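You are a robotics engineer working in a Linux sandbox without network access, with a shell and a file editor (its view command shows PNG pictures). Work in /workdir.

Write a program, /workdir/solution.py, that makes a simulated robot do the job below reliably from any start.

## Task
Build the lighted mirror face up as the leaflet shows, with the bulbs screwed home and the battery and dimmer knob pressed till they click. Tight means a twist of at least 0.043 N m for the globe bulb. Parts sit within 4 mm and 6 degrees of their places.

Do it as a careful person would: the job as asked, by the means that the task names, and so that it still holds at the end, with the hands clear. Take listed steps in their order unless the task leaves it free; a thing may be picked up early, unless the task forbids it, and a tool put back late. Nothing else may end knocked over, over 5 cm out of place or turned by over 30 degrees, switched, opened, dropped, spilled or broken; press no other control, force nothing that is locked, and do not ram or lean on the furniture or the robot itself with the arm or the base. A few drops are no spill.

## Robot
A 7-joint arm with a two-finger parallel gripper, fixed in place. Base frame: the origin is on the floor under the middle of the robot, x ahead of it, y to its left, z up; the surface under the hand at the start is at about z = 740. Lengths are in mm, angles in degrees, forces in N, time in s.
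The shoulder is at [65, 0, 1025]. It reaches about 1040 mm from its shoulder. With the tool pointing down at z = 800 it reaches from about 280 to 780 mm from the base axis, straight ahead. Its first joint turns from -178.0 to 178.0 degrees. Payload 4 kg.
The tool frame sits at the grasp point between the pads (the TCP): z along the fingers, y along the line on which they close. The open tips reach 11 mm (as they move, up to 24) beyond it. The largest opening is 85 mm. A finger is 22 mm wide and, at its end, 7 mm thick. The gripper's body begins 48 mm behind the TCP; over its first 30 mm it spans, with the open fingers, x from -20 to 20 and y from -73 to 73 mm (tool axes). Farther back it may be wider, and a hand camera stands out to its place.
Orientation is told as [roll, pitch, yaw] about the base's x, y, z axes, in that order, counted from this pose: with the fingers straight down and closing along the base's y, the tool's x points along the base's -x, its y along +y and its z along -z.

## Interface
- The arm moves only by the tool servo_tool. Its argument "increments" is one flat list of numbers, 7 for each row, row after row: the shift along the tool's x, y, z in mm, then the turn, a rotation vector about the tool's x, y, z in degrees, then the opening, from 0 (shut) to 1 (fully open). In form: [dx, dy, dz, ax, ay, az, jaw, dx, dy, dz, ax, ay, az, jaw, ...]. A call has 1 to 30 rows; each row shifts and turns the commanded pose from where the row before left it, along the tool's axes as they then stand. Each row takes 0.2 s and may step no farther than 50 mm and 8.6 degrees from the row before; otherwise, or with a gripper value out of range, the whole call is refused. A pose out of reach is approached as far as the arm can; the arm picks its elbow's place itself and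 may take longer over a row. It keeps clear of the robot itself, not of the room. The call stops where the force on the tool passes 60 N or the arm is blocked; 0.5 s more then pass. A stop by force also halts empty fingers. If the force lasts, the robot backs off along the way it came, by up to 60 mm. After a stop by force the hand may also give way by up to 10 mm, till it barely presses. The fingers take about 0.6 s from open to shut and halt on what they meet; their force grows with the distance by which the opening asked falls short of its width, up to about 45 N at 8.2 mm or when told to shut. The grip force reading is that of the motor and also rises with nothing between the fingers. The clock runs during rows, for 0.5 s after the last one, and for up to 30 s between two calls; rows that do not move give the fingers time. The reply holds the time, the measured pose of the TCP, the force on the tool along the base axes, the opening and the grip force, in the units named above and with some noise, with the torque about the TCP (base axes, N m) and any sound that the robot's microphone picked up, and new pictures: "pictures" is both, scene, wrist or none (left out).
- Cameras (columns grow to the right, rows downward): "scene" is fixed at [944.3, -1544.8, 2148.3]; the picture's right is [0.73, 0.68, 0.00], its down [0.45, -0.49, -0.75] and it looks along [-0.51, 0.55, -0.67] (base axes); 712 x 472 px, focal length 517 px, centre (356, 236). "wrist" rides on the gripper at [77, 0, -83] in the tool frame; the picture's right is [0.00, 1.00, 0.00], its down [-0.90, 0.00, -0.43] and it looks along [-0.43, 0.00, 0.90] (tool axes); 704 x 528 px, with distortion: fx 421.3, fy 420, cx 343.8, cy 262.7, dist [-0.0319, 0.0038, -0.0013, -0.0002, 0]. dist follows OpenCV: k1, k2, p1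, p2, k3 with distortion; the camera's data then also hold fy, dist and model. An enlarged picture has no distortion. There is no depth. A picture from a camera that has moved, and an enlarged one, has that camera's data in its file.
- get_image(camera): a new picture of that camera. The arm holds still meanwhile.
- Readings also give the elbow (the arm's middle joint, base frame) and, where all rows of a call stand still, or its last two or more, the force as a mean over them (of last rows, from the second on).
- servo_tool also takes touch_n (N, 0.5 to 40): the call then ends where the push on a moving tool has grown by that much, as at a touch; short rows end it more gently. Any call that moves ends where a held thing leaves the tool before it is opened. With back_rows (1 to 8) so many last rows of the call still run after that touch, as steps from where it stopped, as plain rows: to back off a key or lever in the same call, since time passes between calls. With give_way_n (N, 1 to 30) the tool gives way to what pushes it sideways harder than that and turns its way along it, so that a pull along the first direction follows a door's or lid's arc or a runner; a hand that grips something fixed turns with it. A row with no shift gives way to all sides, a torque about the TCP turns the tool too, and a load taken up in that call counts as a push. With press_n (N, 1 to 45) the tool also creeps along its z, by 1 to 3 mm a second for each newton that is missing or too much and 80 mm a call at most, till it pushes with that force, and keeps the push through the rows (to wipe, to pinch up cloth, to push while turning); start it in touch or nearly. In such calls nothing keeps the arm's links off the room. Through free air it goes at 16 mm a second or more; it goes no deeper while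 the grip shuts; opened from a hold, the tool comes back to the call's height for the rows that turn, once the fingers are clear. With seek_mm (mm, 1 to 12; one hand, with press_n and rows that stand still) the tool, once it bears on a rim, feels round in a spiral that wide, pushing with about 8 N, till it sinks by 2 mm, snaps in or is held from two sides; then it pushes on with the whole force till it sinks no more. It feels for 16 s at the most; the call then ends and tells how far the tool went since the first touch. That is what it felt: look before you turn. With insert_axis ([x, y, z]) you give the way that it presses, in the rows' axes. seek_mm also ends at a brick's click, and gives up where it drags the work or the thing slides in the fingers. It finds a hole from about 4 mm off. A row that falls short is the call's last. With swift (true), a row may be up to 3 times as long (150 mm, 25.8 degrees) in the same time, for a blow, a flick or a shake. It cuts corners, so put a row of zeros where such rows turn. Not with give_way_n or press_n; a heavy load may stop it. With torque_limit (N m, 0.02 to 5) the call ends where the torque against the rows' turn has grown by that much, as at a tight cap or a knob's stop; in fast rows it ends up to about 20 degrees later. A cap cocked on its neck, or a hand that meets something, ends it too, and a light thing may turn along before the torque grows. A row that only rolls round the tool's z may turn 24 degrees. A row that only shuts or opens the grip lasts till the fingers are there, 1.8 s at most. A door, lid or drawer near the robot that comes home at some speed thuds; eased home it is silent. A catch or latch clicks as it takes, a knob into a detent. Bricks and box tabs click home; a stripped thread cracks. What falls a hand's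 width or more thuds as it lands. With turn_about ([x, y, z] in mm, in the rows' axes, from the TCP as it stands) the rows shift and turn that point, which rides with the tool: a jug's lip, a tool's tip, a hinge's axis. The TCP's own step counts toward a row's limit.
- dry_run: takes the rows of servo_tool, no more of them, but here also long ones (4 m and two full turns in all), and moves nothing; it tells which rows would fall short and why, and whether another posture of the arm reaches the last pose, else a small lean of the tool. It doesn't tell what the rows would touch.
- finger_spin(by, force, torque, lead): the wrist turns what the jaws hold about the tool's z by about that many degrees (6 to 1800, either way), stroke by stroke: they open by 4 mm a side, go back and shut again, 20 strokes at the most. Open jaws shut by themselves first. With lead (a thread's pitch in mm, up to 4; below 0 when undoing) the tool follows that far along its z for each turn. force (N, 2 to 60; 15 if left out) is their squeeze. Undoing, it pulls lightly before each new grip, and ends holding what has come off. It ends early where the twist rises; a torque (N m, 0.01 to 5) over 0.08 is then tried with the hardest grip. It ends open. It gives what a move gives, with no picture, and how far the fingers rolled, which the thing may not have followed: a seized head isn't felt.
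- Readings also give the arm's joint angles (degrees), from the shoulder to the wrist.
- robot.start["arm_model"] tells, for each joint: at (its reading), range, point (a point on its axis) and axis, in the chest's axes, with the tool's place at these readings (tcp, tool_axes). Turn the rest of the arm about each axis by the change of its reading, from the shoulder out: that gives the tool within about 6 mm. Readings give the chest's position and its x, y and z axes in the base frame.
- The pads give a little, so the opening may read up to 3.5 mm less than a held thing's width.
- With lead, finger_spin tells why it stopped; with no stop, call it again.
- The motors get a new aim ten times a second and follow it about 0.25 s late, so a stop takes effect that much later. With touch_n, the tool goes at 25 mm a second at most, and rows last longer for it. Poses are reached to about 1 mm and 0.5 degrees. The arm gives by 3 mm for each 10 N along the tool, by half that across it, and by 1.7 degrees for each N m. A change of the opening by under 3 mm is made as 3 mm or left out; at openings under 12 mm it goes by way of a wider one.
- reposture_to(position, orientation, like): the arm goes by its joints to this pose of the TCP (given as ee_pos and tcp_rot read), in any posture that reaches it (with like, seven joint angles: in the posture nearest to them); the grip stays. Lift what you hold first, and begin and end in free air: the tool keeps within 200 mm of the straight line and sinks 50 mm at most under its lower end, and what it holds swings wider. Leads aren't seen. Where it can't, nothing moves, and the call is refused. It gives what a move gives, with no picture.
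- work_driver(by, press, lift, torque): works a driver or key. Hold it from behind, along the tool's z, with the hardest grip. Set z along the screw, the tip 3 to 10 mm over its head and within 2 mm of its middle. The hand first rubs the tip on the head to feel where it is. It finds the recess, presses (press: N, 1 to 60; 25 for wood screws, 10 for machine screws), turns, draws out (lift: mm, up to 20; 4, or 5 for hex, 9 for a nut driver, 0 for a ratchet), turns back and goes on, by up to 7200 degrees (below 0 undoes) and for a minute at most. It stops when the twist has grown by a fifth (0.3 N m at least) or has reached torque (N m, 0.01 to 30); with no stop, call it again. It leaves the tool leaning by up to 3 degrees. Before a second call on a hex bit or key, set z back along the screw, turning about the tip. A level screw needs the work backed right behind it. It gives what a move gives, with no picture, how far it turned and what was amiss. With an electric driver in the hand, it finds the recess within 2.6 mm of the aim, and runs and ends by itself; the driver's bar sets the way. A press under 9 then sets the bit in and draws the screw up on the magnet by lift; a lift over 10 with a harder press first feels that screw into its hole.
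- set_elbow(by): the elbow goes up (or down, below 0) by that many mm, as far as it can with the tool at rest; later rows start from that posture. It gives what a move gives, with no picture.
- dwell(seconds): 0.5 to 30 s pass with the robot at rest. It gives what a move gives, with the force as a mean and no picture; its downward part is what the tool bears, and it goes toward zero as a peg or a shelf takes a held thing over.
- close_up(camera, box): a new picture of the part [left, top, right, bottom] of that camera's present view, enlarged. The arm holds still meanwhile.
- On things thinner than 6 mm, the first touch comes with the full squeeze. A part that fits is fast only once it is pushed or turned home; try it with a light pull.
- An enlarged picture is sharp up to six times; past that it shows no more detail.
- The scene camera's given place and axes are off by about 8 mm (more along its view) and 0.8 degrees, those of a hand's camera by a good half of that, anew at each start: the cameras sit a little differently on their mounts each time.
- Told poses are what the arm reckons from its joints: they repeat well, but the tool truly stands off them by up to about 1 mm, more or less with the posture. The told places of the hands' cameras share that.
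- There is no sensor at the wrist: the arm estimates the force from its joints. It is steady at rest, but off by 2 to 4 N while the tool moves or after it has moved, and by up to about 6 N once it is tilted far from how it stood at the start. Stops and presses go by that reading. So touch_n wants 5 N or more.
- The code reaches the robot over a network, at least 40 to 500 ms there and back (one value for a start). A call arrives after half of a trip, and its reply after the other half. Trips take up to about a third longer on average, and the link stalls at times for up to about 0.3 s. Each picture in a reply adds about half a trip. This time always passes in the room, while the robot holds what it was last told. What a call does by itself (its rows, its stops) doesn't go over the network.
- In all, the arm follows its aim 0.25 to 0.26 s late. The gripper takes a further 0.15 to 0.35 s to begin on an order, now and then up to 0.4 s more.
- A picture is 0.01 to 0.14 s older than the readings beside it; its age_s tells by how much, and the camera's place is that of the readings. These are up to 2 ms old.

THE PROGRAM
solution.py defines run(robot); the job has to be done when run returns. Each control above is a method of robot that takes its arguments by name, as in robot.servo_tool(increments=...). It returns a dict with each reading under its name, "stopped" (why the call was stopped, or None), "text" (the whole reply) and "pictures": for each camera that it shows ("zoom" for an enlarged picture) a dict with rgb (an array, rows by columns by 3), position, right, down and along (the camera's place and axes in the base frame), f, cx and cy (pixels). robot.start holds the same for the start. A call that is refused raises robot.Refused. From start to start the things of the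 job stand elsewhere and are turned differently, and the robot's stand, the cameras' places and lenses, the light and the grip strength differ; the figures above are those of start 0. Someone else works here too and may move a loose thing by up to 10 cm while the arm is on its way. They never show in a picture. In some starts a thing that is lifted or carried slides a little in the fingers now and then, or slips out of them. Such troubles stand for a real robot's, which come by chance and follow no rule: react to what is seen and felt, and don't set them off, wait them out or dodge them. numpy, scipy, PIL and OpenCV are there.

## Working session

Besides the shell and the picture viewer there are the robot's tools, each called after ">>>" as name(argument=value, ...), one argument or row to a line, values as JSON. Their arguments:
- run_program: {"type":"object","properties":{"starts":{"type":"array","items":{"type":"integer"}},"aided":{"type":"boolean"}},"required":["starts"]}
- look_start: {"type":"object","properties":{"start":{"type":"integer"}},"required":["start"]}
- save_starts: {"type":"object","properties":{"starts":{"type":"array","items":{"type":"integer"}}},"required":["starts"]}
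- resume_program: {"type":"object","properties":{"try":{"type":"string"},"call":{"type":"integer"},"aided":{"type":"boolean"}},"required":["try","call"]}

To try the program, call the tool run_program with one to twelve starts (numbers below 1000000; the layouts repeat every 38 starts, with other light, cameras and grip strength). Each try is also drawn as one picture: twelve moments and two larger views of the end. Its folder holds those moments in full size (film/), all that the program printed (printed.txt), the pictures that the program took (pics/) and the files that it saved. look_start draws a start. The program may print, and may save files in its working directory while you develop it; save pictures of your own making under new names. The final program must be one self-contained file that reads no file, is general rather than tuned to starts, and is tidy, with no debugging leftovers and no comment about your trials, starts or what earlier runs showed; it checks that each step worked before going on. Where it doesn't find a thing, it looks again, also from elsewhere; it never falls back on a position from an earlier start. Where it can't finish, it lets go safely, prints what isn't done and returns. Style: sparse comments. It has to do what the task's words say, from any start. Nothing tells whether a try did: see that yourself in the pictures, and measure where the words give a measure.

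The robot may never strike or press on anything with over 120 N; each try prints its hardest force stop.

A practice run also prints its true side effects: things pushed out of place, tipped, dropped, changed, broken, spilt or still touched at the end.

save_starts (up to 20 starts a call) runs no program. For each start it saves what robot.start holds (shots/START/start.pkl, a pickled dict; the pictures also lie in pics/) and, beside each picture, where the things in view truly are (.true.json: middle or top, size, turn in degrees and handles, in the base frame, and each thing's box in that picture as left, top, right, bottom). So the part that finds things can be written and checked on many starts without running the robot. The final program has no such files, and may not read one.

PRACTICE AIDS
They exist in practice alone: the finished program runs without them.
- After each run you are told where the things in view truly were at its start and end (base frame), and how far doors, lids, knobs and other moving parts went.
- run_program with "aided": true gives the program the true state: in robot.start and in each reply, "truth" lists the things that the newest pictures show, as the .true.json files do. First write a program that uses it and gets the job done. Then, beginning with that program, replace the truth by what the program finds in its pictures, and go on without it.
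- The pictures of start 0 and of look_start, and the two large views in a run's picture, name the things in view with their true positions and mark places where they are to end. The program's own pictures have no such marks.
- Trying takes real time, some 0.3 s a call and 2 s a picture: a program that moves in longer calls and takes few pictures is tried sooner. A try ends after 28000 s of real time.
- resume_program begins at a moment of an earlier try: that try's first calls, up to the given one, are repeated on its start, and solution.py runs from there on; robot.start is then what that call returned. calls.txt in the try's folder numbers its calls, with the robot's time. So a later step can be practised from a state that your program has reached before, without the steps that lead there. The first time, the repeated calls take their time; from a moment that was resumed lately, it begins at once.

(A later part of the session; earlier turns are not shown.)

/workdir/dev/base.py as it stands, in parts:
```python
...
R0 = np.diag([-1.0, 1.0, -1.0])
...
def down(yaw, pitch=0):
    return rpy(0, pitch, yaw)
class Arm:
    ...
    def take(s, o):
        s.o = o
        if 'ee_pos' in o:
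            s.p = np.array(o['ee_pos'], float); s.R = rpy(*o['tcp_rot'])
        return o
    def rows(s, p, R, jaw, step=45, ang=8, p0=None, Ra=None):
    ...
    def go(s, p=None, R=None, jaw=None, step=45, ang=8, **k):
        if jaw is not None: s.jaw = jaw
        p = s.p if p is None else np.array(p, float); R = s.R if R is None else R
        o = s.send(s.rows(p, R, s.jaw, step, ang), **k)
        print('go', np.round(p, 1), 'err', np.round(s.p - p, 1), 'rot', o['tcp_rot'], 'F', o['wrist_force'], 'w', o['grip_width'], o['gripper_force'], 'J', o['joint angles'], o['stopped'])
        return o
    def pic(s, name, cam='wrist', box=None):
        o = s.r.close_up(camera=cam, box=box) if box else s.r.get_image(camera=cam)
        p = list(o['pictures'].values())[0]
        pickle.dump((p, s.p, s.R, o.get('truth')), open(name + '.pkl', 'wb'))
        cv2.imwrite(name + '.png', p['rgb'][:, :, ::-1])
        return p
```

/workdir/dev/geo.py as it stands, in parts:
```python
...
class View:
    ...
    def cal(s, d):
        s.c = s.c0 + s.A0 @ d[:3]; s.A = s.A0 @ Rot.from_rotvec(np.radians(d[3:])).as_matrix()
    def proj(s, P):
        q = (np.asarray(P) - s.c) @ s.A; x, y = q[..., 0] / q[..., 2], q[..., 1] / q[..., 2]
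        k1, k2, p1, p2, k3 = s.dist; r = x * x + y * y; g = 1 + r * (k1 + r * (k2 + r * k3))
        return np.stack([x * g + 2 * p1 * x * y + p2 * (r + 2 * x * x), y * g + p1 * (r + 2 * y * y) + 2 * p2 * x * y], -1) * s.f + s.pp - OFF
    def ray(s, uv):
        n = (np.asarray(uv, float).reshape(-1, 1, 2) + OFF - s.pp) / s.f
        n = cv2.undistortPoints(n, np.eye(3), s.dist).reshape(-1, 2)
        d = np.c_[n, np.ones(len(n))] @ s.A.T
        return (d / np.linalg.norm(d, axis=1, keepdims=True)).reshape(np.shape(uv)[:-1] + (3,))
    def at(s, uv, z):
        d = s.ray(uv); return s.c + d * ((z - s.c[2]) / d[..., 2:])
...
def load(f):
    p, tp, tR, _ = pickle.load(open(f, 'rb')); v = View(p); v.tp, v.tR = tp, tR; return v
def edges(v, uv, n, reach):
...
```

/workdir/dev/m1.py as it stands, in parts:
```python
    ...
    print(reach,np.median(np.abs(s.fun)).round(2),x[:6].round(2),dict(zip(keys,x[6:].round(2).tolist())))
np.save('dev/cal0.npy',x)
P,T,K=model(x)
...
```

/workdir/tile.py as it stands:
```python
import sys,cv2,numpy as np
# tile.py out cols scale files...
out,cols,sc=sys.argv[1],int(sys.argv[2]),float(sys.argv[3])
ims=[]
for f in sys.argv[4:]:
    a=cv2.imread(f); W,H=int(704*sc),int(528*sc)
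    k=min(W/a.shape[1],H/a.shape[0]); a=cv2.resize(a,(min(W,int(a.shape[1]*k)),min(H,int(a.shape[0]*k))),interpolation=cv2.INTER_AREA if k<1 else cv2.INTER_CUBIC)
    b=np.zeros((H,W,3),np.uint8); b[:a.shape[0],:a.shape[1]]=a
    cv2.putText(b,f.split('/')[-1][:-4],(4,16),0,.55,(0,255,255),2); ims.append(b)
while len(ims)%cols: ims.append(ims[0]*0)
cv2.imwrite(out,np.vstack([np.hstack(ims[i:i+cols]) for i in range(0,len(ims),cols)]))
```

View /tmp/a.png

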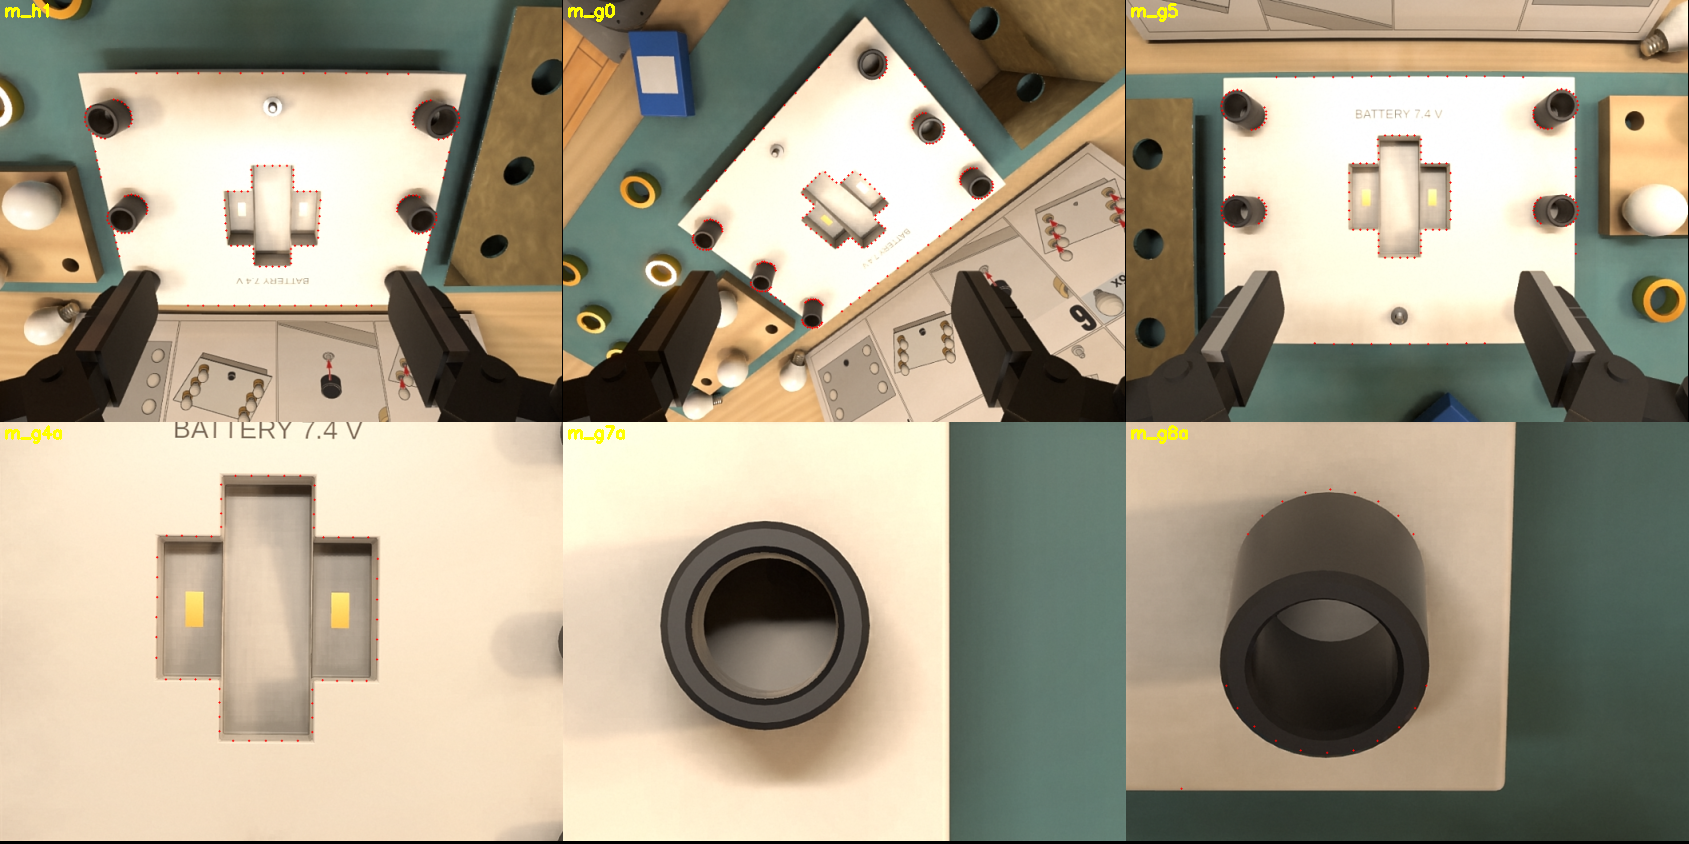

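```bash
cd /workdir; cat > dev/m2.py <<'E'
import sys; sys.path.insert(0,'dev')
from geo import *
x=np.load('dev/cal0.npy'); H=np.array([x[6],x[7],0]); R=Rot.from_euler('z',x[8],degrees=True).as_matrix()
def L(n):
    v=load('runs/'+n+'.pkl'); v.cal(x[:6]); return v
def loc(P): return (np.asarray(P)-H)@R
def tri(*obs):
    A=np.zeros((3,3));b=np.zeros(3)
    for v,uv in obs:
        d=v.ray(np.array(uv,float)); M=np.eye(3)-np.outer(d,d); A+=M;b+=M@v.c
    return loc(np.linalg.solve(A,b)).round(1)
def circ(v,c,r,z,reach=4):
    p=np.array([*c,r],float); a=np.arange(60)*np.pi/30
    f=lambda p:(np.c_[p[0]+p[2]*np.cos(a),p[1]+p[2]*np.sin(a),a*0+z])@R.T+H
    for k in (reach*2,reach,reach/2):
        uv=v.proj(f(p)); n=v.proj(f(p+[0,0,.1]))-uv; n/=np.linalg.norm(n,axis=1)[:,None]
        e,g=edges(v,uv,n,k); p=least_squares(lambda p:((v.proj(f(p))-e)*n).sum(1),p,loss='cauchy',f_scale=k/6).x
    return p.round(2)
if __name__=='__main__':
    v=L('005_start0/g7a')
    print('socket', [loc(v.at(np.array(p)/.8,808)).round(2) for p in ([98,204],[306,204],[109,204],[296,204],[122,204],[281,204],[128,204],[275,204])])
    v=L('005_start0/g6a')
    print('shaft base',[loc(v.at(np.array(p)/.8,788)).round(2) for p in ([1323-1126,153],[1433-1126,153])])
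    for z in (796,798,800): print('shaft',z,[loc(v.at(np.array(p)/.8,z)).round(2) for p in ([1349-1126,184],[1406-1126,184],[1361-1126,189],[1395-1126,189])])
    for nm in ('005_start0/g11','005_start0/g12'):
        v=L(nm)
        print(nm,[circ(v,(-295.5+a,-25.5+b),11.5,773).tolist() for a in (-105,105) for b in (-68,0,68)],circ(v,(-295.5,-25.5-73),8,773))
    v=L('004_start0/b1')
    for c in ([391,-162],[212,-74],[343,-95],[293,-153]): print('ring',circ(v,c,17.5,760,2),circ(v,c,12,760,2))
    v=L('005_start0/g14')
    print('block',[loc(v.at(np.array(p),746)).round(1) for p in ([250,237],[437,237])],'table',loc(v.at(np.array([350,171]),740)),'mat',loc(v.at(np.array([608,205]),746)))
    v=L('005_start0/g4'); print('leaflet foot',[loc(v.at(np.array(p)/.8,742)).round(1) for p in ([79,76],[468,78])])
    v=L('004_start0/leaf'); w=L('005_start0/g13'); w2=L('005_start0/g14')
    print('leaflet top', tri((w,[290,484]),(w2,[296,427])), 'edge', tri((v,[551,140]),(L('005_start0/g4'),[99,94])))
    for z in (950,960,970,980): print(z,loc(v.at(np.array([152,422]),z)).round(),loc(w.at(np.array([290,484]),z)).round())
    v=L('004_start0/b0'); w=L('005_start0/g9')
    for z in (758,760,762,764): print('tray',z,[loc(v.at(np.array(p),z)).round(1).tolist() for p in ([280,188],[508,189],[489,308],[287,307])], loc(w.at(np.array([1322-1126,703-422])/.8,z)).round(1))
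    print('stand',[loc(v.at(np.array(p),742)).round() for p in ([418,474],[437,346])])
    v=L('005_start0/g10a')
    print(circ(L('005_start0/g9'),(185,69),7,760,2))
E
python3 dev/m2.py; cd runs; python3 ../tile.py /tmp/a.png 2 1 004_start0/b1.png 005_start0/g12.png
```

```text
socket [array([ 95.27, -69.4 , 808.  ]), array([116.03, -69.41, 808.  ]), array([ 96.37, -69.4 , 808.  ]), array([115.03, -69.41, 808.  ]), array([ 97.67, -69.4 , 808.  ]), array([113.53, -69.41, 808.  ]), array([ 98.26, -69.4 , 808.  ]), array([112.93, -69.41, 808.  ])]
shaft base [array([ -6.03, -74.77, 788.  ]), array([  6.04, -74.68, 788.  ])]
shaft 796 [array([ -3.03, -74.8 , 796.  ]), array([  3.01, -74.76, 796.  ]), array([ -1.76, -75.38, 796.  ]), array([  1.85, -75.35, 796.  ])]
shaft 798 [array([ -2.99, -73.88, 798.  ]), array([  2.99, -73.84, 798.  ]), array([ -1.73, -74.45, 798.  ]), array([  1.84, -74.42, 798.  ])]
shaft 800 [array([ -2.95, -72.96, 800.  ]), array([  2.96, -72.92, 800.  ]), array([ -1.71, -73.52, 800.  ]), array([  1.82, -73.5 , 800.  ])]
005_start0/g11 [[-401.56, -93.64, 11.57], [-401.79, -25.57, 11.58], [-402.15, 42.71, 11.58], [-191.29, -92.93, 11.59], [-191.42, -24.9, 11.58], [-190.8, 40.5, 9.24]] [-296.37  -99.53    7.35]
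005_start0/g12 [[-399.89, -92.96, 11.61], [-399.95, -24.93, 11.55], [-400.22, 43.09, 11.61], [-190.22, -92.56, 11.47], [-190.19, -24.79, 11.6], [-188.6, 41.63, 9.96]] [-294.98  -98.75    7.32]
ring [ 391.46 -161.75   17.64] [ 391.44 -161.8    12.09]
ring [212.08 -73.73  17.65] [212.05 -73.72  11.93]
ring [343.2  -95.73  17.54] [343.23 -95.79  12.07]
ring [ 294.13 -153.7    17.65] [ 294.18 -153.81   12.03]
block [array([-222.4,  -82.6,  746. ]), array([-369.8,  -76.7,  746. ])] table [-298.96795001 -231.80394003  740.        ] mat [-436.65693942 -189.99136654  746.        ]
leaflet foot [array([-215.,  145.,  742.]), array([208.3, 145.6, 742. ])]
leaflet top [-215.4  298.4 1004.3] edge [-215.1  145.5  743.1]
950 [370. 663. 950.] [-243.   64.  950.]
960 [340. 598. 960.] [-238.  107.  960.]
970 [311. 532. 970.] [-233.  150.  970.]
980 [282. 466. 980.] [-228.  193.  980.]
tray 758 [[345.7, -19.2, 758.0], [164.3, -19.1, 758.0], [163.3, 91.2, 758.0], [346.2, 90.8, 758.0]] [165.2  88.4 758. ]
tray 760 [[345.4, -19.8, 760.0], [165.1, -19.6, 760.0], [164.0, 90.0, 760.0], [345.9, 89.6, 760.0]] [165.6  89.1 760. ]
tray 762 [[345.1, -20.3, 762.0], [165.9, -20.2, 762.0], [164.8, 88.8, 762.0], [345.6, 88.4, 762.0]] [166.1  89.7 762. ]
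tray 764 [[344.7, -20.8, 764.0], [166.7, -20.7, 764.0], [165.6, 87.6, 764.0], [345.2, 87.2, 764.0]] [166.6  90.3 764. ]
stand [array([206., 332., 742.]), array([202., 145., 742.])]
[185.11  68.1    7.77]
```

View /tmp/a.png

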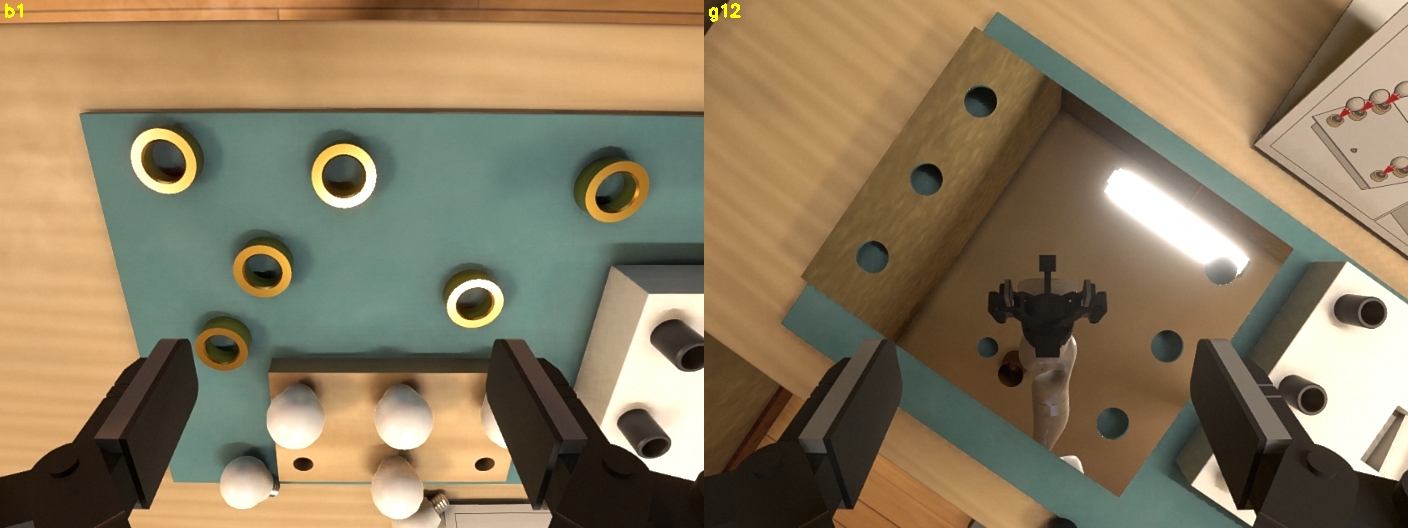

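```bash
cd /workdir
cat > dev/kin.py <<'E'
import numpy as np, pickle
from scipy.spatial.transform import Rotation as Rot
class Kin:
    def __init__(s, st):
        m = st['arm_model']; C = np.array(st['chest axes']).T; o = np.array(st['chest position'])
        s.q0 = np.array(m['at']); s.lim = np.array(m['range'])
        s.pt = np.array(m['point']) @ C.T + o; s.ax = np.array(m['axis']) @ C.T; s.ax /= np.linalg.norm(s.ax, axis=1)[:, None]
        s.tcp = C @ m['tcp'] + o; s.R = C @ np.array(m['tool_axes']).T
        s.K = np.array([np.cross(np.eye(3), a) for a in s.ax]); s.K2 = s.K @ s.K
    def fk(s, q):
        R = np.eye(3); t = np.zeros(3); P = []; A = []
        for i, d in enumerate(np.radians(q - s.q0)):
            P.append(R @ s.pt[i] + t); A.append(R @ s.ax[i])
            Ri = np.eye(3) + np.sin(d) * s.K[i] + (1 - np.cos(d)) * s.K2[i]
            t = t + R @ (s.pt[i] - Ri @ s.pt[i]); R = R @ Ri
        return R @ s.tcp + t, R @ s.R, np.array(P), np.array(A)
    def ik(s, p, R, q, n=60):
        q = np.array(q, float)
        for _ in range(n):
            p1, R1, P, A = s.fk(q)
            e = np.r_[(p - p1) / 300, Rot.from_matrix(R @ R1.T).as_rotvec()]
            if np.abs(e).max() < 2e-3: return q
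            J = np.r_[np.cross(A, p1 - P).T / 300, A.T]
            d = np.degrees(J.T @ np.linalg.solve(J @ J.T + 1e-3 * np.eye(6), e))
            q = np.clip(q + d * min(1, 25 / np.abs(d).max()), s.lim[:, 0], s.lim[:, 1])
E
cat > dev/k1.py <<'E'
import sys; sys.path.insert(0,'dev')
from kin import *
st=pickle.load(open('shots/0/start.pkl','rb')); k=Kin(st)
Rh=Rot.from_euler('z',-45,degrees=True).as_matrix(); rng=np.random.default_rng(0)
def pose(H,c,z,al,th,side):
    zt=np.array([np.sin(np.radians(al)),np.cos(np.radians(al)),0]); y=np.array([0,0,side]); R=np.c_[np.cross(y,zt),y,zt]
    R=Rh@Rot.from_euler('x',-th,degrees=True).as_matrix()@R
    return Rh@[*c,0]+[*H,z],R
def best(p,R):
    b=None
    for i in range(25):
        q=k.ik(p,R,rng.uniform(k.lim[:,0],k.lim[:,1])*[1,.5,1,1,1,1,1])
        if q is None: continue
        P=k.fk(q)[2]
        if P[3][2]<950: continue
        m=np.minimum(q-k.lim[:,0],k.lim[:,1]-q)[[1,3,5]].min()
        if b is None or m>b[0]: b=(m,q,np.linalg.norm(P[5][:2]-[60,0]))
    return 'none' if b is None else '%d r%d'%(b[0],b[2])
for H in ([365,365],[330,400],[259,471],[330,542],[506,506],[388,630],[436,436]):
    print(H)
    for al in (-30,0,15,30,45,60):
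        print('  ',al,'place',best(*pose(H,(-30*(al>0),-110),815,al,6,1)),'| pick',best(*pose(H,(-295-30*(al>0),-135),785,al,22,1)),best(*pose(H,(-295-30*(al>0),-135),800,al,10,1)))
E
python3 dev/k1.py
```

```text
[365, 365]
   -30 place none | pick 1 r203 3 r197
   0 place none | pick 23 r341 26 r339
   15 place 0 r166 | pick 43 r451 43 r449
   30 place 12 r247 | pick 52 r530 43 r527
   45 place 25 r325 | pick 36 r601 31 r599
   60 place 38 r400 | pick 12 r664 9 r662
[330, 400]
   -30 place none | pick 8 r248 11 r243
   0 place none | pick 32 r390 34 r388
   15 place 7 r212 | pick 53 r501 39 r499
   30 place 19 r293 | pick 45 r578 31 r576
   45 place 33 r370 | pick 27 r650 21 r647
   60 place 44 r443 | pick none none
[259, 471]
   -30 place none | pick 25 r344 27 r340
   0 place 4 r200 | pick 50 r490 50 r488
   15 place 21 r309 | pick 49 r600 42 r598
   30 place 35 r389 | pick 31 r678 26 r676
   45 place 35 r464 | pick none none
   60 place 31 r533 | pick none none
[330, 542]
   -30 place 5 r201 | pick 31 r382 33 r375
   0 place 12 r247 | pick 54 r510 52 r505
   15 place 27 r345 | pick 49 r618 43 r614
   30 place 40 r425 | pick 26 r698 24 r694
   45 place 43 r505 | pick none none
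   60 place 37 r580 | pick none none
[506, 506]
   -30 place 22 r316 | pick 23 r342 25 r329
   0 place 13 r258 | pick 37 r420 37 r410
   15 place 21 r306 | pick 50 r517 51 r509
   30 place 32 r373 | pick 48 r596 42 r589
   45 place 47 r452 | pick 34 r675 30 r669
   60 place 44 r532 | pick none none
[388, 630]
   -30 place 21 r306 | pick 45 r459 46 r449
   0 place 25 r336 | pick 55 r569 50 r561
   15 place 41 r421 | pick 41 r673 39 r666
   30 place 48 r499 | pick none none
   45 place 43 r579 | pick none none
   60 place 29 r657 | pick none none
[436, 436]
   -30 place 9 r226 | pick 11 r264 12 r253
   0 place 0 r161 | pick 28 r370 30 r362
   15 place 9 r226 | pick 48 r475 50 r470
   30 place 20 r300 | pick 48 r555 46 r550
   45 place 34 r381 | pick 34 r632 24 r627
   60 place 45 r460 | pick 5 r700 0 r697
```

```bash
cd /workdir; cat > dev/exp.py <<'E'
Z = np.array([0, 0, 1.])
class F:
    def __init__(s, c, yaw):
        s.o = np.array([c[0], c[1], 0.]); s.R = Rot.from_euler('z', yaw, degrees=True).as_matrix()
    def __call__(s, u, v, z): return s.o + s.R @ [u, v, z]
    def loc(s, p): return (np.array(p) - s.o) @ s.R
HF = F((329.9, 541.9), -44.92)
def rx(a): return Rot.from_euler('x', a, degrees=True).as_matrix()
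def flat(al, th):
    zt = np.array([np.sin(np.radians(al)), np.cos(np.radians(al)), 0]); y = -Z
    return HF.R @ rx(-th) @ np.c_[np.cross(y, zt), y, zt]
def show(a, names, cam='scene'):
    o = a.r.get_image(camera=cam)
    for t in o.get('truth', []):
        if any(n in t['name'] for n in names): print('   TRUE', t['name'], HF.loc(t['centre']).round(1), t['yaw'], t['tilt'], t['foot_top_z'])
def dw(a, t=0.6):
    o = a.take(a.r.dwell(seconds=t)); print('   dwell', HF.loc(a.p).round(1), o['tcp_rot'], 'F', o['wrist_force'], 'M', o['moment'], o['grip_width'])
E
cat dev/base.py dev/exp.py > solution.py; cat >> solution.py <<'E'
def run(robot):
    a = Arm(robot)
    al = 20; u0 = -40
    a.go(HF(-200, -200, 950), down(-90))
    a.go(HF(-250, -200, 950), down(-225 - al + 0))
    piv = HF(-295.3 + u0, 30, 770)
    def edge(phi): return piv + HF.R @ rx(-phi) @ [0, -165, 0]
    def at(phi, th, w, depth=2):
        R = flat(al, th)
        return edge(phi) + R @ [0, -w / 2, depth], R
    p, R = at(0, 23, 26)
    a.go(p - R[:, 2] * 60 + 60 * Z, R, jaw=30 / 85)
    dw(a)
    a.go(p - R[:, 2] * 50 - 1 * Z, R, jaw=28 / 85)
    dw(a); a.pic('s0', 'scene', box=[470, 100, 600, 190]); a.pic('w0')
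    a.go(p - 1 * Z, R, touch_n=8); dw(a); a.pic('s1', 'scene', box=[470, 100, 600, 190]); a.pic('w1'); show(a, ['pane'])
    R = flat(al, 11); p = edge(11) + R @ [0, -1.5, 2]
    a.go(p, R, step=4, ang=2); dw(a); a.pic('s2', 'scene', box=[470, 100, 600, 190]); a.pic('w2'); show(a, ['pane'])
    for w in (20, 12, 0):
        a.go(p, R, jaw=w / 85); dw(a)
    a.pic('s3', 'scene', box=[470, 100, 600, 190]); a.pic('w3'); show(a, ['pane'])
    a.go(p + 30 * Z, R, step=4); dw(a); a.pic('s4', 'scene', box=[470, 100, 600, 190]); a.pic('w4'); show(a, ['pane'])
    a.go(p + 60 * Z, flat(al, 0), step=4, ang=2); dw(a, 3); a.pic('s5', 'scene', box=[470, 100, 600, 190]); a.pic('w5'); show(a, ['pane'])
E
```

```text
(no output)
```

>>> run_program(
  starts=[0],
  aided=true,
)

```text
start 0: the program ran to its end; ended at 41 s after 39 calls; force stops 0; side effects: none; picture: runs/006_start0/film.png
truly, at the start (base frame, mm): mirror housing middle [330.0, 542.0, 777.0], turned -45.0 degrees; mirror pane middle [103.0, 733.0, 771.0], turned -45.0 degrees; trim ring middle [492.0, 151.0, 753.0], turned -11.0 degrees; trim ring middle [428.0, 340.0, 753.0], turned 18.0 degrees; trim ring middle [505.0, 232.0, 753.0], turned 43.0 degrees; trim ring middle [327.0, 339.0, 753.0], turned -105.0 degrees; trim ring middle [429.0, 226.0, 753.0], turned -78.0 degrees; trim ring middle [569.0, 250.0, 753.0], turned -136.0 degrees; battery pack middle [217.0, 386.0, 754.0], turned 179.0 degrees; globe bulb middle [460.0, 411.0, 775.0], turned -45.0 degrees; globe bulb middle [510.0, 361.0, 775.0], turned -45.0 degrees; globe bulb middle [559.0, 312.0, 775.0], turned -45.0 degrees; globe bulb middle [592.0, 484.0, 756.0], turned 76.0 degrees; globe bulb middle [559.0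, 411.0, 775.0], turned -45.0 degrees; globe bulb middle [655.0, 348.0, 762.0], turned 24.0 degrees; black dimmer knob middle [76.0, 518.0, 751.0], turned -99.0 degrees
truly, at the end (base frame, mm): mirror housing middle [330.0, 542.0, 777.0], turned -45.0 degrees; mirror pane middle [103.0, 733.0, 771.0], turned -45.0 degrees; trim ring middle [492.0, 151.0, 753.0], turned -11.0 degrees; trim ring middle [428.0, 340.0, 753.0], turned 18.0 degrees; trim ring middle [505.0, 232.0, 753.0], turned 43.0 degrees; trim ring middle [327.0, 339.0, 753.0], turned -105.0 degrees; trim ring middle [429.0, 226.0, 753.0], turned -78.0 degrees; trim ring middle [569.0, 250.0, 753.0], turned -136.0 degrees; battery pack middle [217.0, 386.0, 754.0], turned 179.0 degrees; globe bulb middle [460.0, 411.0, 775.0], turned -45.0 degrees; globe bulb middle [510.0, 361.0, 775.0], turned -45.0 degrees; globe bulb middle [559.0, 312.0, 775.0], turned -45.0 degrees; globe bulb middle [592.0, 484.0, 756.0], turned 76.0 degrees; globe bulb middle [559.0, 411.0, 775.0], turned -45.0 degrees; globe bulb middle [655.0, 348.0, 762.0], turned 24.0 degrees; black dimmer knob middle [76.0, 518.0, 751.0], turned -99.0 degrees
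[112.8, 44.9, 10.6, 67.1, 16.5, 66.6, -174.4] None
   dwell [-285.2 -193.3  921.7] [-22.7, 2.0, 116.9] F [-0.7, -1.6, -1.5] M [0.24, -0.05, 0.14] 30.8
go [-40.2 668.9 798.6] err [ 31.6 -62.5 123.1] rot [-22.7, 2.0, 116.9] F [-0.7, -1.7, -1.4] w 27.5 0.1 J [112.8, 44.9, 10.6, 67.1, 16.5, 66.6, -174.4] None
   dwell [-285.2 -193.3  921.7] [-22.7, 2.0, 116.9] F [-0.7, -1.6, -1.5] M [0.23, -0.06, 0.16] 27.5
go [  2.4 687.4 780.2] err [-10.8 -80.4 140.4] rot [-23.1, 2.2, 116.8] F [1.1, -1.7, 0.5] w 27.5 0.1 J [113.1, 45.2, 10.9, 66.8, 16.8, 66.8, -174.7] None
   dwell [-285.6 -193.1  920.3] [-23.1, 2.2, 116.9] F [1.9, -2.3, 0.3] M [0.38, 0.35, 0.32] 27.5
   TRUE mirror pane [-295.6  -24.9  771. ] -45.0 0 [770.0, 773.0]
go [  1.3 686.2 802.6] err [ -9.6 -79.1 117.2] rot [-23.6, 2.0, 116.9] F [0.3, -1.1, -0.5] w 27.5 0.1 J [113.4, 45.2, 11.1, 67.3, 17.1, 66.3, -175.2] None
   dwell [-285.4 -192.7  919.7] [-23.6, 2.1, 116.9] F [0.3, -1.0, -0.5] M [0.25, 0.1, 0.17] 27.5
   TRUE mirror pane [-295.6  -24.9  771. ] -45.0 0 [770.0, 773.0]
go [  1.3 686.2 802.6] err [ -9.6 -79.1 117.2] rot [-23.6, 2.1, 116.9] F [0.2, -1.0, -0.3] w 19.5 0.1 J [113.4, 45.2, 11.1, 67.3, 17.1, 66.3, -175.2] None
   dwell [-285.5 -192.6  919.8] [-23.6, 2.1, 116.9] F [0.2, -1.0, -0.4] M [0.24, 0.1, 0.14] 19.5
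go [  1.3 686.2 802.6] err [ -9.6 -79.2 117.2] rot [-23.6, 2.1, 116.9] F [0.2, -1.0, -0.4] w 11.5 0.0 J [113.4, 45.2, 11.1, 67.3, 17.1, 66.3, -175.2] None
   dwell [-285.4 -192.7  919.8] [-23.6, 2.1, 116.9] F [0.3, -1.0, -0.4] M [0.25, 0.14, 0.17] 11.5
go [  1.3 686.2 802.6] err [ -9.6 -79.2 117.2] rot [-23.6, 2.1, 116.9] F [0.3, -1.0, -0.3] w 0.0 35.5 J [113.4, 45.2, 11.1, 67.3, 17.1, 66.3, -175.2] None
   dwell [-285.4 -192.7  919.8] [-23.6, 2.1, 116.9] F [0.2, -1.0, -0.3] M [0.23, 0.1, 0.16] 0.0
   TRUE mirror pane [-295.6  -24.9  771. ] -45.0 0 [770.0, 773.0]
go [  1.3 686.2 832.6] err [ -9.6 -79.2  87.2] rot [-23.6, 2.1, 116.9] F [0.2, -1.0, -0.4] w 0.0 36.6 J [113.4, 45.2, 11.1, 67.3, 17.1, 66.3, -175.2] None
   dwell [-285.5 -192.6  919.8] [-23.6, 2.1, 116.9] F [0.3, -1.1, -0.4] M [0.23, 0.13, 0.16] 0.0
   TRUE mirror pane [-295.6  -24.9  771. ] -45.0 0 [770.0, 773.0]
go [  1.3 686.2 862.6] err [ -9.6 -79.2  57.2] rot [-23.6, 2.1, 116.9] F [0.1, -1.0, -0.4] w 0.0 35.8 J [113.4, 45.2, 11.1, 67.3, 17.1, 66.3, -175.2] None
   dwell [-285.4 -192.7  919.8] [-23.6, 2.1, 116.9] F [0.1, -0.9, -0.4] M [0.23, 0.11, 0.16] 0.0
   TRUE mirror pane [-295.6  -24.9  771. ] -45.0 0 [770.0, 773.0]
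```

```bash
cd /workdir; head -5 runs/006_start0/printed.txt
```

```text
go [ 47.1 541.5 950. ] err [-0.2 -0.2  0.1] rot [0.0, -0.4, -90.3] F [0.8, -1.5, -1.0] w 85.2 0.2 J [100.6, 36.4, 17.0, 74.0, -10.5, 71.5, 6.4] None
go [ 11.7 576.8 950. ] err [-0.7 -0.1  1. ] rot [-0.4, -0.1, 115.5] F [0.4, -2.0, 0.8] w 85.2 0.1 J [113.5, 44.0, 39.3, 65.8, -26.4, 78.4, -142.0] None
go [-48.7 665.1 863.3] err [ 40.  -58.7  58.4] rot [-22.7, 2.0, 116.9] F [-0.7, -1.6, -1.5] w 30.8 0.1 J [112.8, 44.9, 10.6, 67.1, 16.5, 66.6, -174.4] None
   dwell [-285.2 -193.3  921.7] [-22.7, 2.0, 116.9] F [-0.7, -1.6, -1.5] M [0.24, -0.05, 0.14] 30.8
go [-40.2 668.9 798.6] err [ 31.6 -62.5 123.1] rot [-22.7, 2.0, 116.9] F [-0.7, -1.7, -1.4] w 27.5 0.1 J [112.8, 44.9, 10.6, 67.1, 16.5, 66.6, -174.4] None
```

```bash
cd /workdir; cat >> dev/kin.py <<'E'
    def margin(s, q):
        return np.minimum(q - s.lim[:, 0], s.lim[:, 1] - q).min()
    def follow(s, path, q):
        out = []
        for p, R in path:
            q = s.ik(p, R, q, 25)
            if q is None: return None
            out.append(q)
        return out
E
cat > dev/k2.py <<'E'
import sys; sys.path.insert(0,'dev')
from kin import *
import time
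st=pickle.load(open('shots/0/start.pkl','rb')); k=Kin(st)
Rh=Rot.from_euler('z',-45,degrees=True).as_matrix(); rng=np.random.default_rng(0)
def pose(H,c,z,al,th,side):
    zt=np.array([np.sin(np.radians(al)),np.cos(np.radians(al)),0]); y=np.array([0,0,side]); R=np.c_[np.cross(y,zt),y,zt]
    R=Rh@Rot.from_euler('x',-th,degrees=True).as_matrix()@R
    return Rh@[*c,0]+[*H,z],R
for H in ([365,365],[330,542],[388,630]):
  for al in (15,30,40):
    for side in (-1,1):
        u0=-40
        path=[pose(H,(-295+u0,-200),850,al,23,side),pose(H,(-295+u0,-135),785,al,23,side),pose(H,(-295+u0,-135),800,al,10,side)]+[pose(H,(u+u0,-135),850,al,3,side) for u in np.linspace(-295,0,7)]+[pose(H,(u0,-110),815,al,6,side),pose(H,(u0,-110),800,al,30,side),pose(H,(u0,-170),830,al,30,side)]
        res=[]
        for i in range(40):
            q=k.ik(*path[0],rng.uniform(k.lim[:,0],k.lim[:,1])*[1,.5,1,1,1,1,1])
            if q is None or q[1]<0: continue
            Q=k.follow(path,q)
            if Q is None: continue
            el=min(k.fk(q)[2][3][2] for q in Q)
            if el>1000: res.append((min(k.margin(q) for q in Q),el,Q[0].round(),Q[-3].round()))
        res.sort(key=lambda r:-r[0])
        print(H,al,side,*[f'm{r[0]:.0f} el{r[1]:.0f} {r[2]} {r[3]}' for r in res[:1]])
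E
time python3 dev/k2.py
```

```text
[365, 365] 15 -1
[365, 365] 15 1
[365, 365] 30 -1 m3 el1104 [ 114.   67.  -32.   86. -107. -108.  -61.] [ 100.   79.  -14.  132.  -92.  -99. -117.]
[365, 365] 30 1 m3 el1098 [112.  69. -35.  86.  75. 110. -62.] [  97.   80.  -17.  131.   88.  102. -118.]
[365, 365] 40 -1 m12 el1104 [125.  67.  -8.  75.  55. 101. 132.] [116.  74.   6. 124.  75.  74.  78.]
[365, 365] 40 1 m0 el1079 [112.  73. -36.  75.  72. 117. -57.] [  96.   77.  -17.  123.   81.   99. -107.]
[330, 542] 15 -1 m20 el1081 [115.  70. -23.  66.  86.  92. 140.] [101.  72.  -7. 116. 106.  93.  85.]
[330, 542] 15 1 m18 el1035 [137.  69.  25.  67.  49.  67. -29.] [ 145.   88.   50.  118.   88.   31. -102.]
[330, 542] 30 -1
[330, 542] 30 1
[330, 542] 40 -1
[330, 542] 40 1
[388, 630] 15 -1 m32 el1036 [114.  74. -10.  52. -99. -81. -27.] [102.  72.   9. 103. -70. -74. -86.]
[388, 630] 15 1 m31 el1028 [123.  74.  17.  52.  57.  69. -22.] [125.  81.  43. 104.  97.  42. -95.]
[388, 630] 30 -1
[388, 630] 30 1
[388, 630] 40 -1
[388, 630] 40 1
real	0m8.736s
user	0m8.626s
sys	0m0.094s
```

```bash
cd /workdir; cat >> dev/exp.py <<'E'
def torpy(R): return Rot.from_matrix(R @ R0).as_euler('xyz', degrees=True)
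def repost(a, p, R, q):
    o = a.take(a.r.reposture_to(position=[float(x) for x in p], orientation=[float(x) for x in torpy(R)], like=[float(x) for x in q]))
    print('repost', np.round(a.p - p, 1), o['joint angles'], o['stopped'])
E
cat dev/base.py dev/kin.py dev/exp.py > solution.py; cat >> solution.py <<'E'
def run(robot):
    a = Arm(robot); k = Kin(robot.start)
    al = 15; u0 = -30
    piv = HF(-295.3 + u0, 30, 770)
    def edge(phi): return piv + HF.R @ rx(-phi) @ [0, -165, 0]
    def at(phi, th, w, depth=2):
        R = flat(al, th)
        return edge(phi) + R @ [0, -w / 2, depth], R
    p, R = at(0, 23, 26)
    p0 = p - R[:, 2] * 60 + 130 * Z
    q = k.ik(p0, R, [115, 60, -23, 66, -94, -92, -40]); print(q)
    a.go(HF(-300, -220, 1000), down(-90), jaw=28 / 85)
    repost(a, p0, R, q)
    dw(a)
    a.go(p - R[:, 2] * 50 - 1 * Z, R, jaw=28 / 85)
    dw(a); a.pic('s0', 'scene', box=[470, 100, 600, 190]); a.pic('w0')
    a.go(p - 1 * Z, R, touch_n=8); dw(a); a.pic('s1', 'scene', box=[470, 100, 600, 190]); a.pic('w1'); show(a, ['pane'])
    R = flat(al, 11); p = edge(11) + R @ [0, -1.5, 2]
    a.go(p, R, step=4, ang=2); dw(a); a.pic('s2', 'scene', box=[470, 100, 600, 190]); a.pic('w2'); show(a, ['pane'])
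    for w in (20, 12, 0):
        a.go(p, R, jaw=w / 85); dw(a)
    a.pic('s3', 'scene', box=[470, 100, 600, 190]); a.pic('w3'); show(a, ['pane'])
    a.go(p + 30 * Z, R, step=4); dw(a); a.pic('s4', 'scene', box=[470, 100, 600, 190]); a.pic('w4'); show(a, ['pane'])
    a.go(p + 60 * Z, flat(al, 0), step=4, ang=2); dw(a, 3); a.pic('s5', 'scene', box=[470, 100, 600, 190]); a.pic('w5'); show(a, ['pane'])
E
```

```text
(no output)
```

>>> run_program(
  starts=[0],
  aided=true,
)

```text
start 0: the program crashed; ended at 3 s after 2 calls; force stops 0; side effects: none; picture: runs/007_start0/film.png
truly, at the start (base frame, mm): mirror housing middle [330.0, 542.0, 777.0], turned -45.0 degrees; mirror pane middle [103.0, 733.0, 771.0], turned -45.0 degrees; trim ring middle [492.0, 151.0, 753.0], turned -11.0 degrees; trim ring middle [428.0, 340.0, 753.0], turned 18.0 degrees; trim ring middle [505.0, 232.0, 753.0], turned 43.0 degrees; trim ring middle [327.0, 339.0, 753.0], turned -105.0 degrees; trim ring middle [429.0, 226.0, 753.0], turned -78.0 degrees; trim ring middle [569.0, 250.0, 753.0], turned -136.0 degrees; battery pack middle [217.0, 386.0, 754.0], turned 179.0 degrees; globe bulb middle [460.0, 411.0, 775.0], turned -45.0 degrees; globe bulb middle [510.0, 361.0, 775.0], turned -45.0 degrees; globe bulb middle [559.0, 312.0, 775.0], turned -45.0 degrees; globe bulb middle [592.0, 484.0, 756.0], turned 76.0 degrees; globe bulb middle [559.0, 411.0, 775.0], turned -45.0 degrees; globe bulb middle [655.0, 348.0, 762.0], turned 24.0 degrees; black dimmer knob middle [76.0, 518.0, 751.0], turned -99.0 degrees
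truly, at the end (base frame, mm): mirror housing middle [330.0, 542.0, 777.0], turned -45.0 degrees; mirror pane middle [103.0, 733.0, 771.0], turned -45.0 degrees; trim ring middle [492.0, 151.0, 753.0], turned -11.0 degrees; trim ring middle [428.0, 340.0, 753.0], turned 18.0 degrees; trim ring middle [505.0, 232.0, 753.0], turned 43.0 degrees; trim ring middle [327.0, 339.0, 753.0], turned -105.0 degrees; trim ring middle [429.0, 226.0, 753.0], turned -78.0 degrees; trim ring middle [569.0, 250.0, 753.0], turned -136.0 degrees; battery pack middle [217.0, 386.0, 754.0], turned 179.0 degrees; globe bulb middle [460.0, 411.0, 775.0], turned -45.0 degrees; globe bulb middle [510.0, 361.0, 775.0], turned -45.0 degrees; globe bulb middle [559.0, 312.0, 775.0], turned -45.0 degrees; globe bulb middle [592.0, 484.0, 756.0], turned 76.0 degrees; globe bulb middle [559.0, 411.0, 775.0], turned -45.0 degrees; globe bulb middle [655.0, 348.0, 762.0], turned 24.0 degrees; black dimmer knob middle [76.0, 518.0, 751.0], turned -99.0 degrees
[114.17561967  62.92575355 -22.5305366   64.17274104 -95.12043033
 -93.21087802 -31.25691402]
go [ -37.9  598.  1000. ] err [-0.2 -0.1 -1. ] rot [0.0, -0.2, -89.8] F [0.9, -2.1, -2.2] w 27.5 0.2 J [105.4, 44.3, 15.9, 49.6, -11.0, 87.5, -3.2] None
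Traceback (most recent call last):
  File "solution.py", line 109, in run
    repost(a, p0, R, q)
    ~~~~~~^^^^^^^^^^^^^
  File "solution.py", line 95, in repost
    o = a.take(a.r.reposture_to(position=[float(x) for x in p], orientation=[float(x) for x in torpy(R)], like=[float(x) for x in q]))
               ~~~~~~~~~~~~~~~~^^^^^^^^^^^^^^^^^^^^^^^^^^^^^^^^^^^^^^^^^^^^^^^^^^^^^^^^^^^^^^^^^^^^^^^^^^^^^^^^^^^^^^^^^^^^^^^^^^^^^^
Refused: it found no way there; nothing moved
```

```bash
cd /workdir
cat >> dev/exp.py <<'E'
def joints(a, k, q, step=50):
    q0 = np.array(a.o['joint angles']); n = int(np.ceil(np.abs(q - q0).max() / step))
    for i in range(1, n + 1):
        qi = q0 + (q - q0) * i / n; p, R = k.fk(qi)[:2]; print(p.round()); repost(a, p, R, qi)
E
python3 - <<'E'
s=open('/workdir/solution.py').read()
r=s[s.index('def run(robot)'):]
r=r.replace("[115, 60, -23, 66, -94, -92, -40]","[115, 60, -23, 66, 86, 92, 140]").replace("repost(a, p0, R, q)","joints(a, k, q, 170)")
open('/workdir/dev/run.py','w').write(r)
E
cat dev/base.py dev/kin.py dev/exp.py dev/run.py > solution.py
```

```text
(no output)
```

>>> run_program(
  starts=[0],
  aided=true,
)

```text
start 0: the program crashed; ended at 3 s after 2 calls; force stops 0; side effects: none; picture: runs/008_start0/film.png
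truly, at the start (base frame, mm): mirror housing middle [330.0, 542.0, 777.0], turned -45.0 degrees; mirror pane middle [103.0, 733.0, 771.0], turned -45.0 degrees; trim ring middle [492.0, 151.0, 753.0], turned -11.0 degrees; trim ring middle [428.0, 340.0, 753.0], turned 18.0 degrees; trim ring middle [505.0, 232.0, 753.0], turned 43.0 degrees; trim ring middle [327.0, 339.0, 753.0], turned -105.0 degrees; trim ring middle [429.0, 226.0, 753.0], turned -78.0 degrees; trim ring middle [569.0, 250.0, 753.0], turned -136.0 degrees; battery pack middle [217.0, 386.0, 754.0], turned 179.0 degrees; globe bulb middle [460.0, 411.0, 775.0], turned -45.0 degrees; globe bulb middle [510.0, 361.0, 775.0], turned -45.0 degrees; globe bulb middle [559.0, 312.0, 775.0], turned -45.0 degrees; globe bulb middle [592.0, 484.0, 756.0], turned 76.0 degrees; globe bulb middle [559.0, 411.0, 775.0], turned -45.0 degrees; globe bulb middle [655.0, 348.0, 762.0], turned 24.0 degrees; black dimmer knob middle [76.0, 518.0, 751.0], turned -99.0 degrees
truly, at the end (base frame, mm): mirror housing middle [330.0, 542.0, 777.0], turned -45.0 degrees; mirror pane middle [103.0, 733.0, 771.0], turned -45.0 degrees; trim ring middle [492.0, 151.0, 753.0], turned -11.0 degrees; trim ring middle [428.0, 340.0, 753.0], turned 18.0 degrees; trim ring middle [505.0, 232.0, 753.0], turned 43.0 degrees; trim ring middle [327.0, 339.0, 753.0], turned -105.0 degrees; trim ring middle [429.0, 226.0, 753.0], turned -78.0 degrees; trim ring middle [569.0, 250.0, 753.0], turned -136.0 degrees; battery pack middle [217.0, 386.0, 754.0], turned 179.0 degrees; globe bulb middle [460.0, 411.0, 775.0], turned -45.0 degrees; globe bulb middle [510.0, 361.0, 775.0], turned -45.0 degrees; globe bulb middle [559.0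, 312.0, 775.0], turned -45.0 degrees; globe bulb middle [592.0, 484.0, 756.0], turned 76.0 degrees; globe bulb middle [559.0, 411.0, 775.0], turned -45.0 degrees; globe bulb middle [655.0, 348.0, 762.0], turned 24.0 degrees; black dimmer knob middle [76.0, 518.0, 751.0], turned -99.0 degrees
[114.17817478  62.94413211 -22.52681139  64.00491743  84.88564482
  93.20869155 148.89546268]
go [ -37.9  598.  1000. ] err [-0.2 -0.1 -1. ] rot [0.0, -0.2, -89.8] F [0.9, -2.1, -2.2] w 27.5 0.2 J [105.4, 44.3, 15.9, 49.6, -11.0, 87.5, -3.2] None
[-39. 654. 934.]
Traceback (most recent call last):
  File "solution.py", line 113, in run
    joints(a, k, q, 170)
    ~~~~~~^^^^^^^^^^^^^^
  File "solution.py", line 100, in joints
    qi = q0 + (q - q0) * i / n; p, R = k.fk(qi)[:2]; print(p.round()); repost(a, p, R, qi)
                                                                       ~~~~~~^^^^^^^^^^^^^
  File "solution.py", line 95, in repost
    o = a.take(a.r.reposture_to(position=[float(x) for x in p], orientation=[float(x) for x in torpy(R)], like=[float(x) for x in q]))
               ~~~~~~~~~~~~~~~~^^^^^^^^^^^^^^^^^^^^^^^^^^^^^^^^^^^^^^^^^^^^^^^^^^^^^^^^^^^^^^^^^^^^^^^^^^^^^^^^^^^^^^^^^^^^^^^^^^^^^^
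Refused: it found no way there; nothing moved
```

```bash
cd /workdir; python3 - <<'E'
import sys; sys.path.insert(0,'dev')
from kin import *
k=Kin(pickle.load(open('shots/0/start.pkl','rb')))
a=np.array([105.4, 44.3, 15.9, 49.6, -11.0, 87.5, -3.2]); b=np.array([114.2,62.9,-22.5,64,84.9,93.2,148.9])
for t in np.linspace(0,1,9): print(k.fk(a+(b-a)*t)[0].round(), k.fk(a+(b-a)*t)[1][:,2].round(2))
E
sed -i 's/joints(a, k, q, 170)/joints(a, k, q, 40)/; s/a.go(HF(-300, -220, 1000), down(-90), jaw=28 \/ 85)/a.go(HF(-250, -250, 1050), down(30), jaw=28 \/ 85)/' dev/run.py; cat dev/base.py dev/kin.py dev/exp.py dev/run.py > solution.py
```

```text
[-38. 598. 999.] [ 0. -0. -1.]
[-18. 580. 967.] [ 0.17 -0.07 -0.98]
[  1. 570. 946.] [ 0.34 -0.11 -0.94]
[ 16. 567. 933.] [ 0.49 -0.1  -0.86]
[ 26. 573. 926.] [ 0.63 -0.05 -0.77]
[ 26. 587. 925.] [ 0.74  0.03 -0.68]
[ 16. 607. 927.] [ 0.81  0.15 -0.57]
[ -5. 630. 930.] [ 0.83  0.29 -0.47]
[-39. 654. 934.] [ 0.81  0.45 -0.38]
```

```bash
cd /workdir; python3 - <<'E'
s=open('/workdir/dev/run.py').read()
s=s.replace("    joints(a, k, q, 40)\n","""    print(robot.dry_run(increments=[float(x) for r in a.rows(p0, R, .3) for x in r])['text'])
    try: joints(a, k, q, 40)
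    except robot.Refused as e: print(e); a.go(p0, R)
    if np.linalg.norm(a.p - p0) > 5: return
""")
open('/workdir/dev/run.py','w').write(s)
E
cat dev/base.py dev/kin.py dev/exp.py dev/run.py > solution.py
```

```text
(no output)
```

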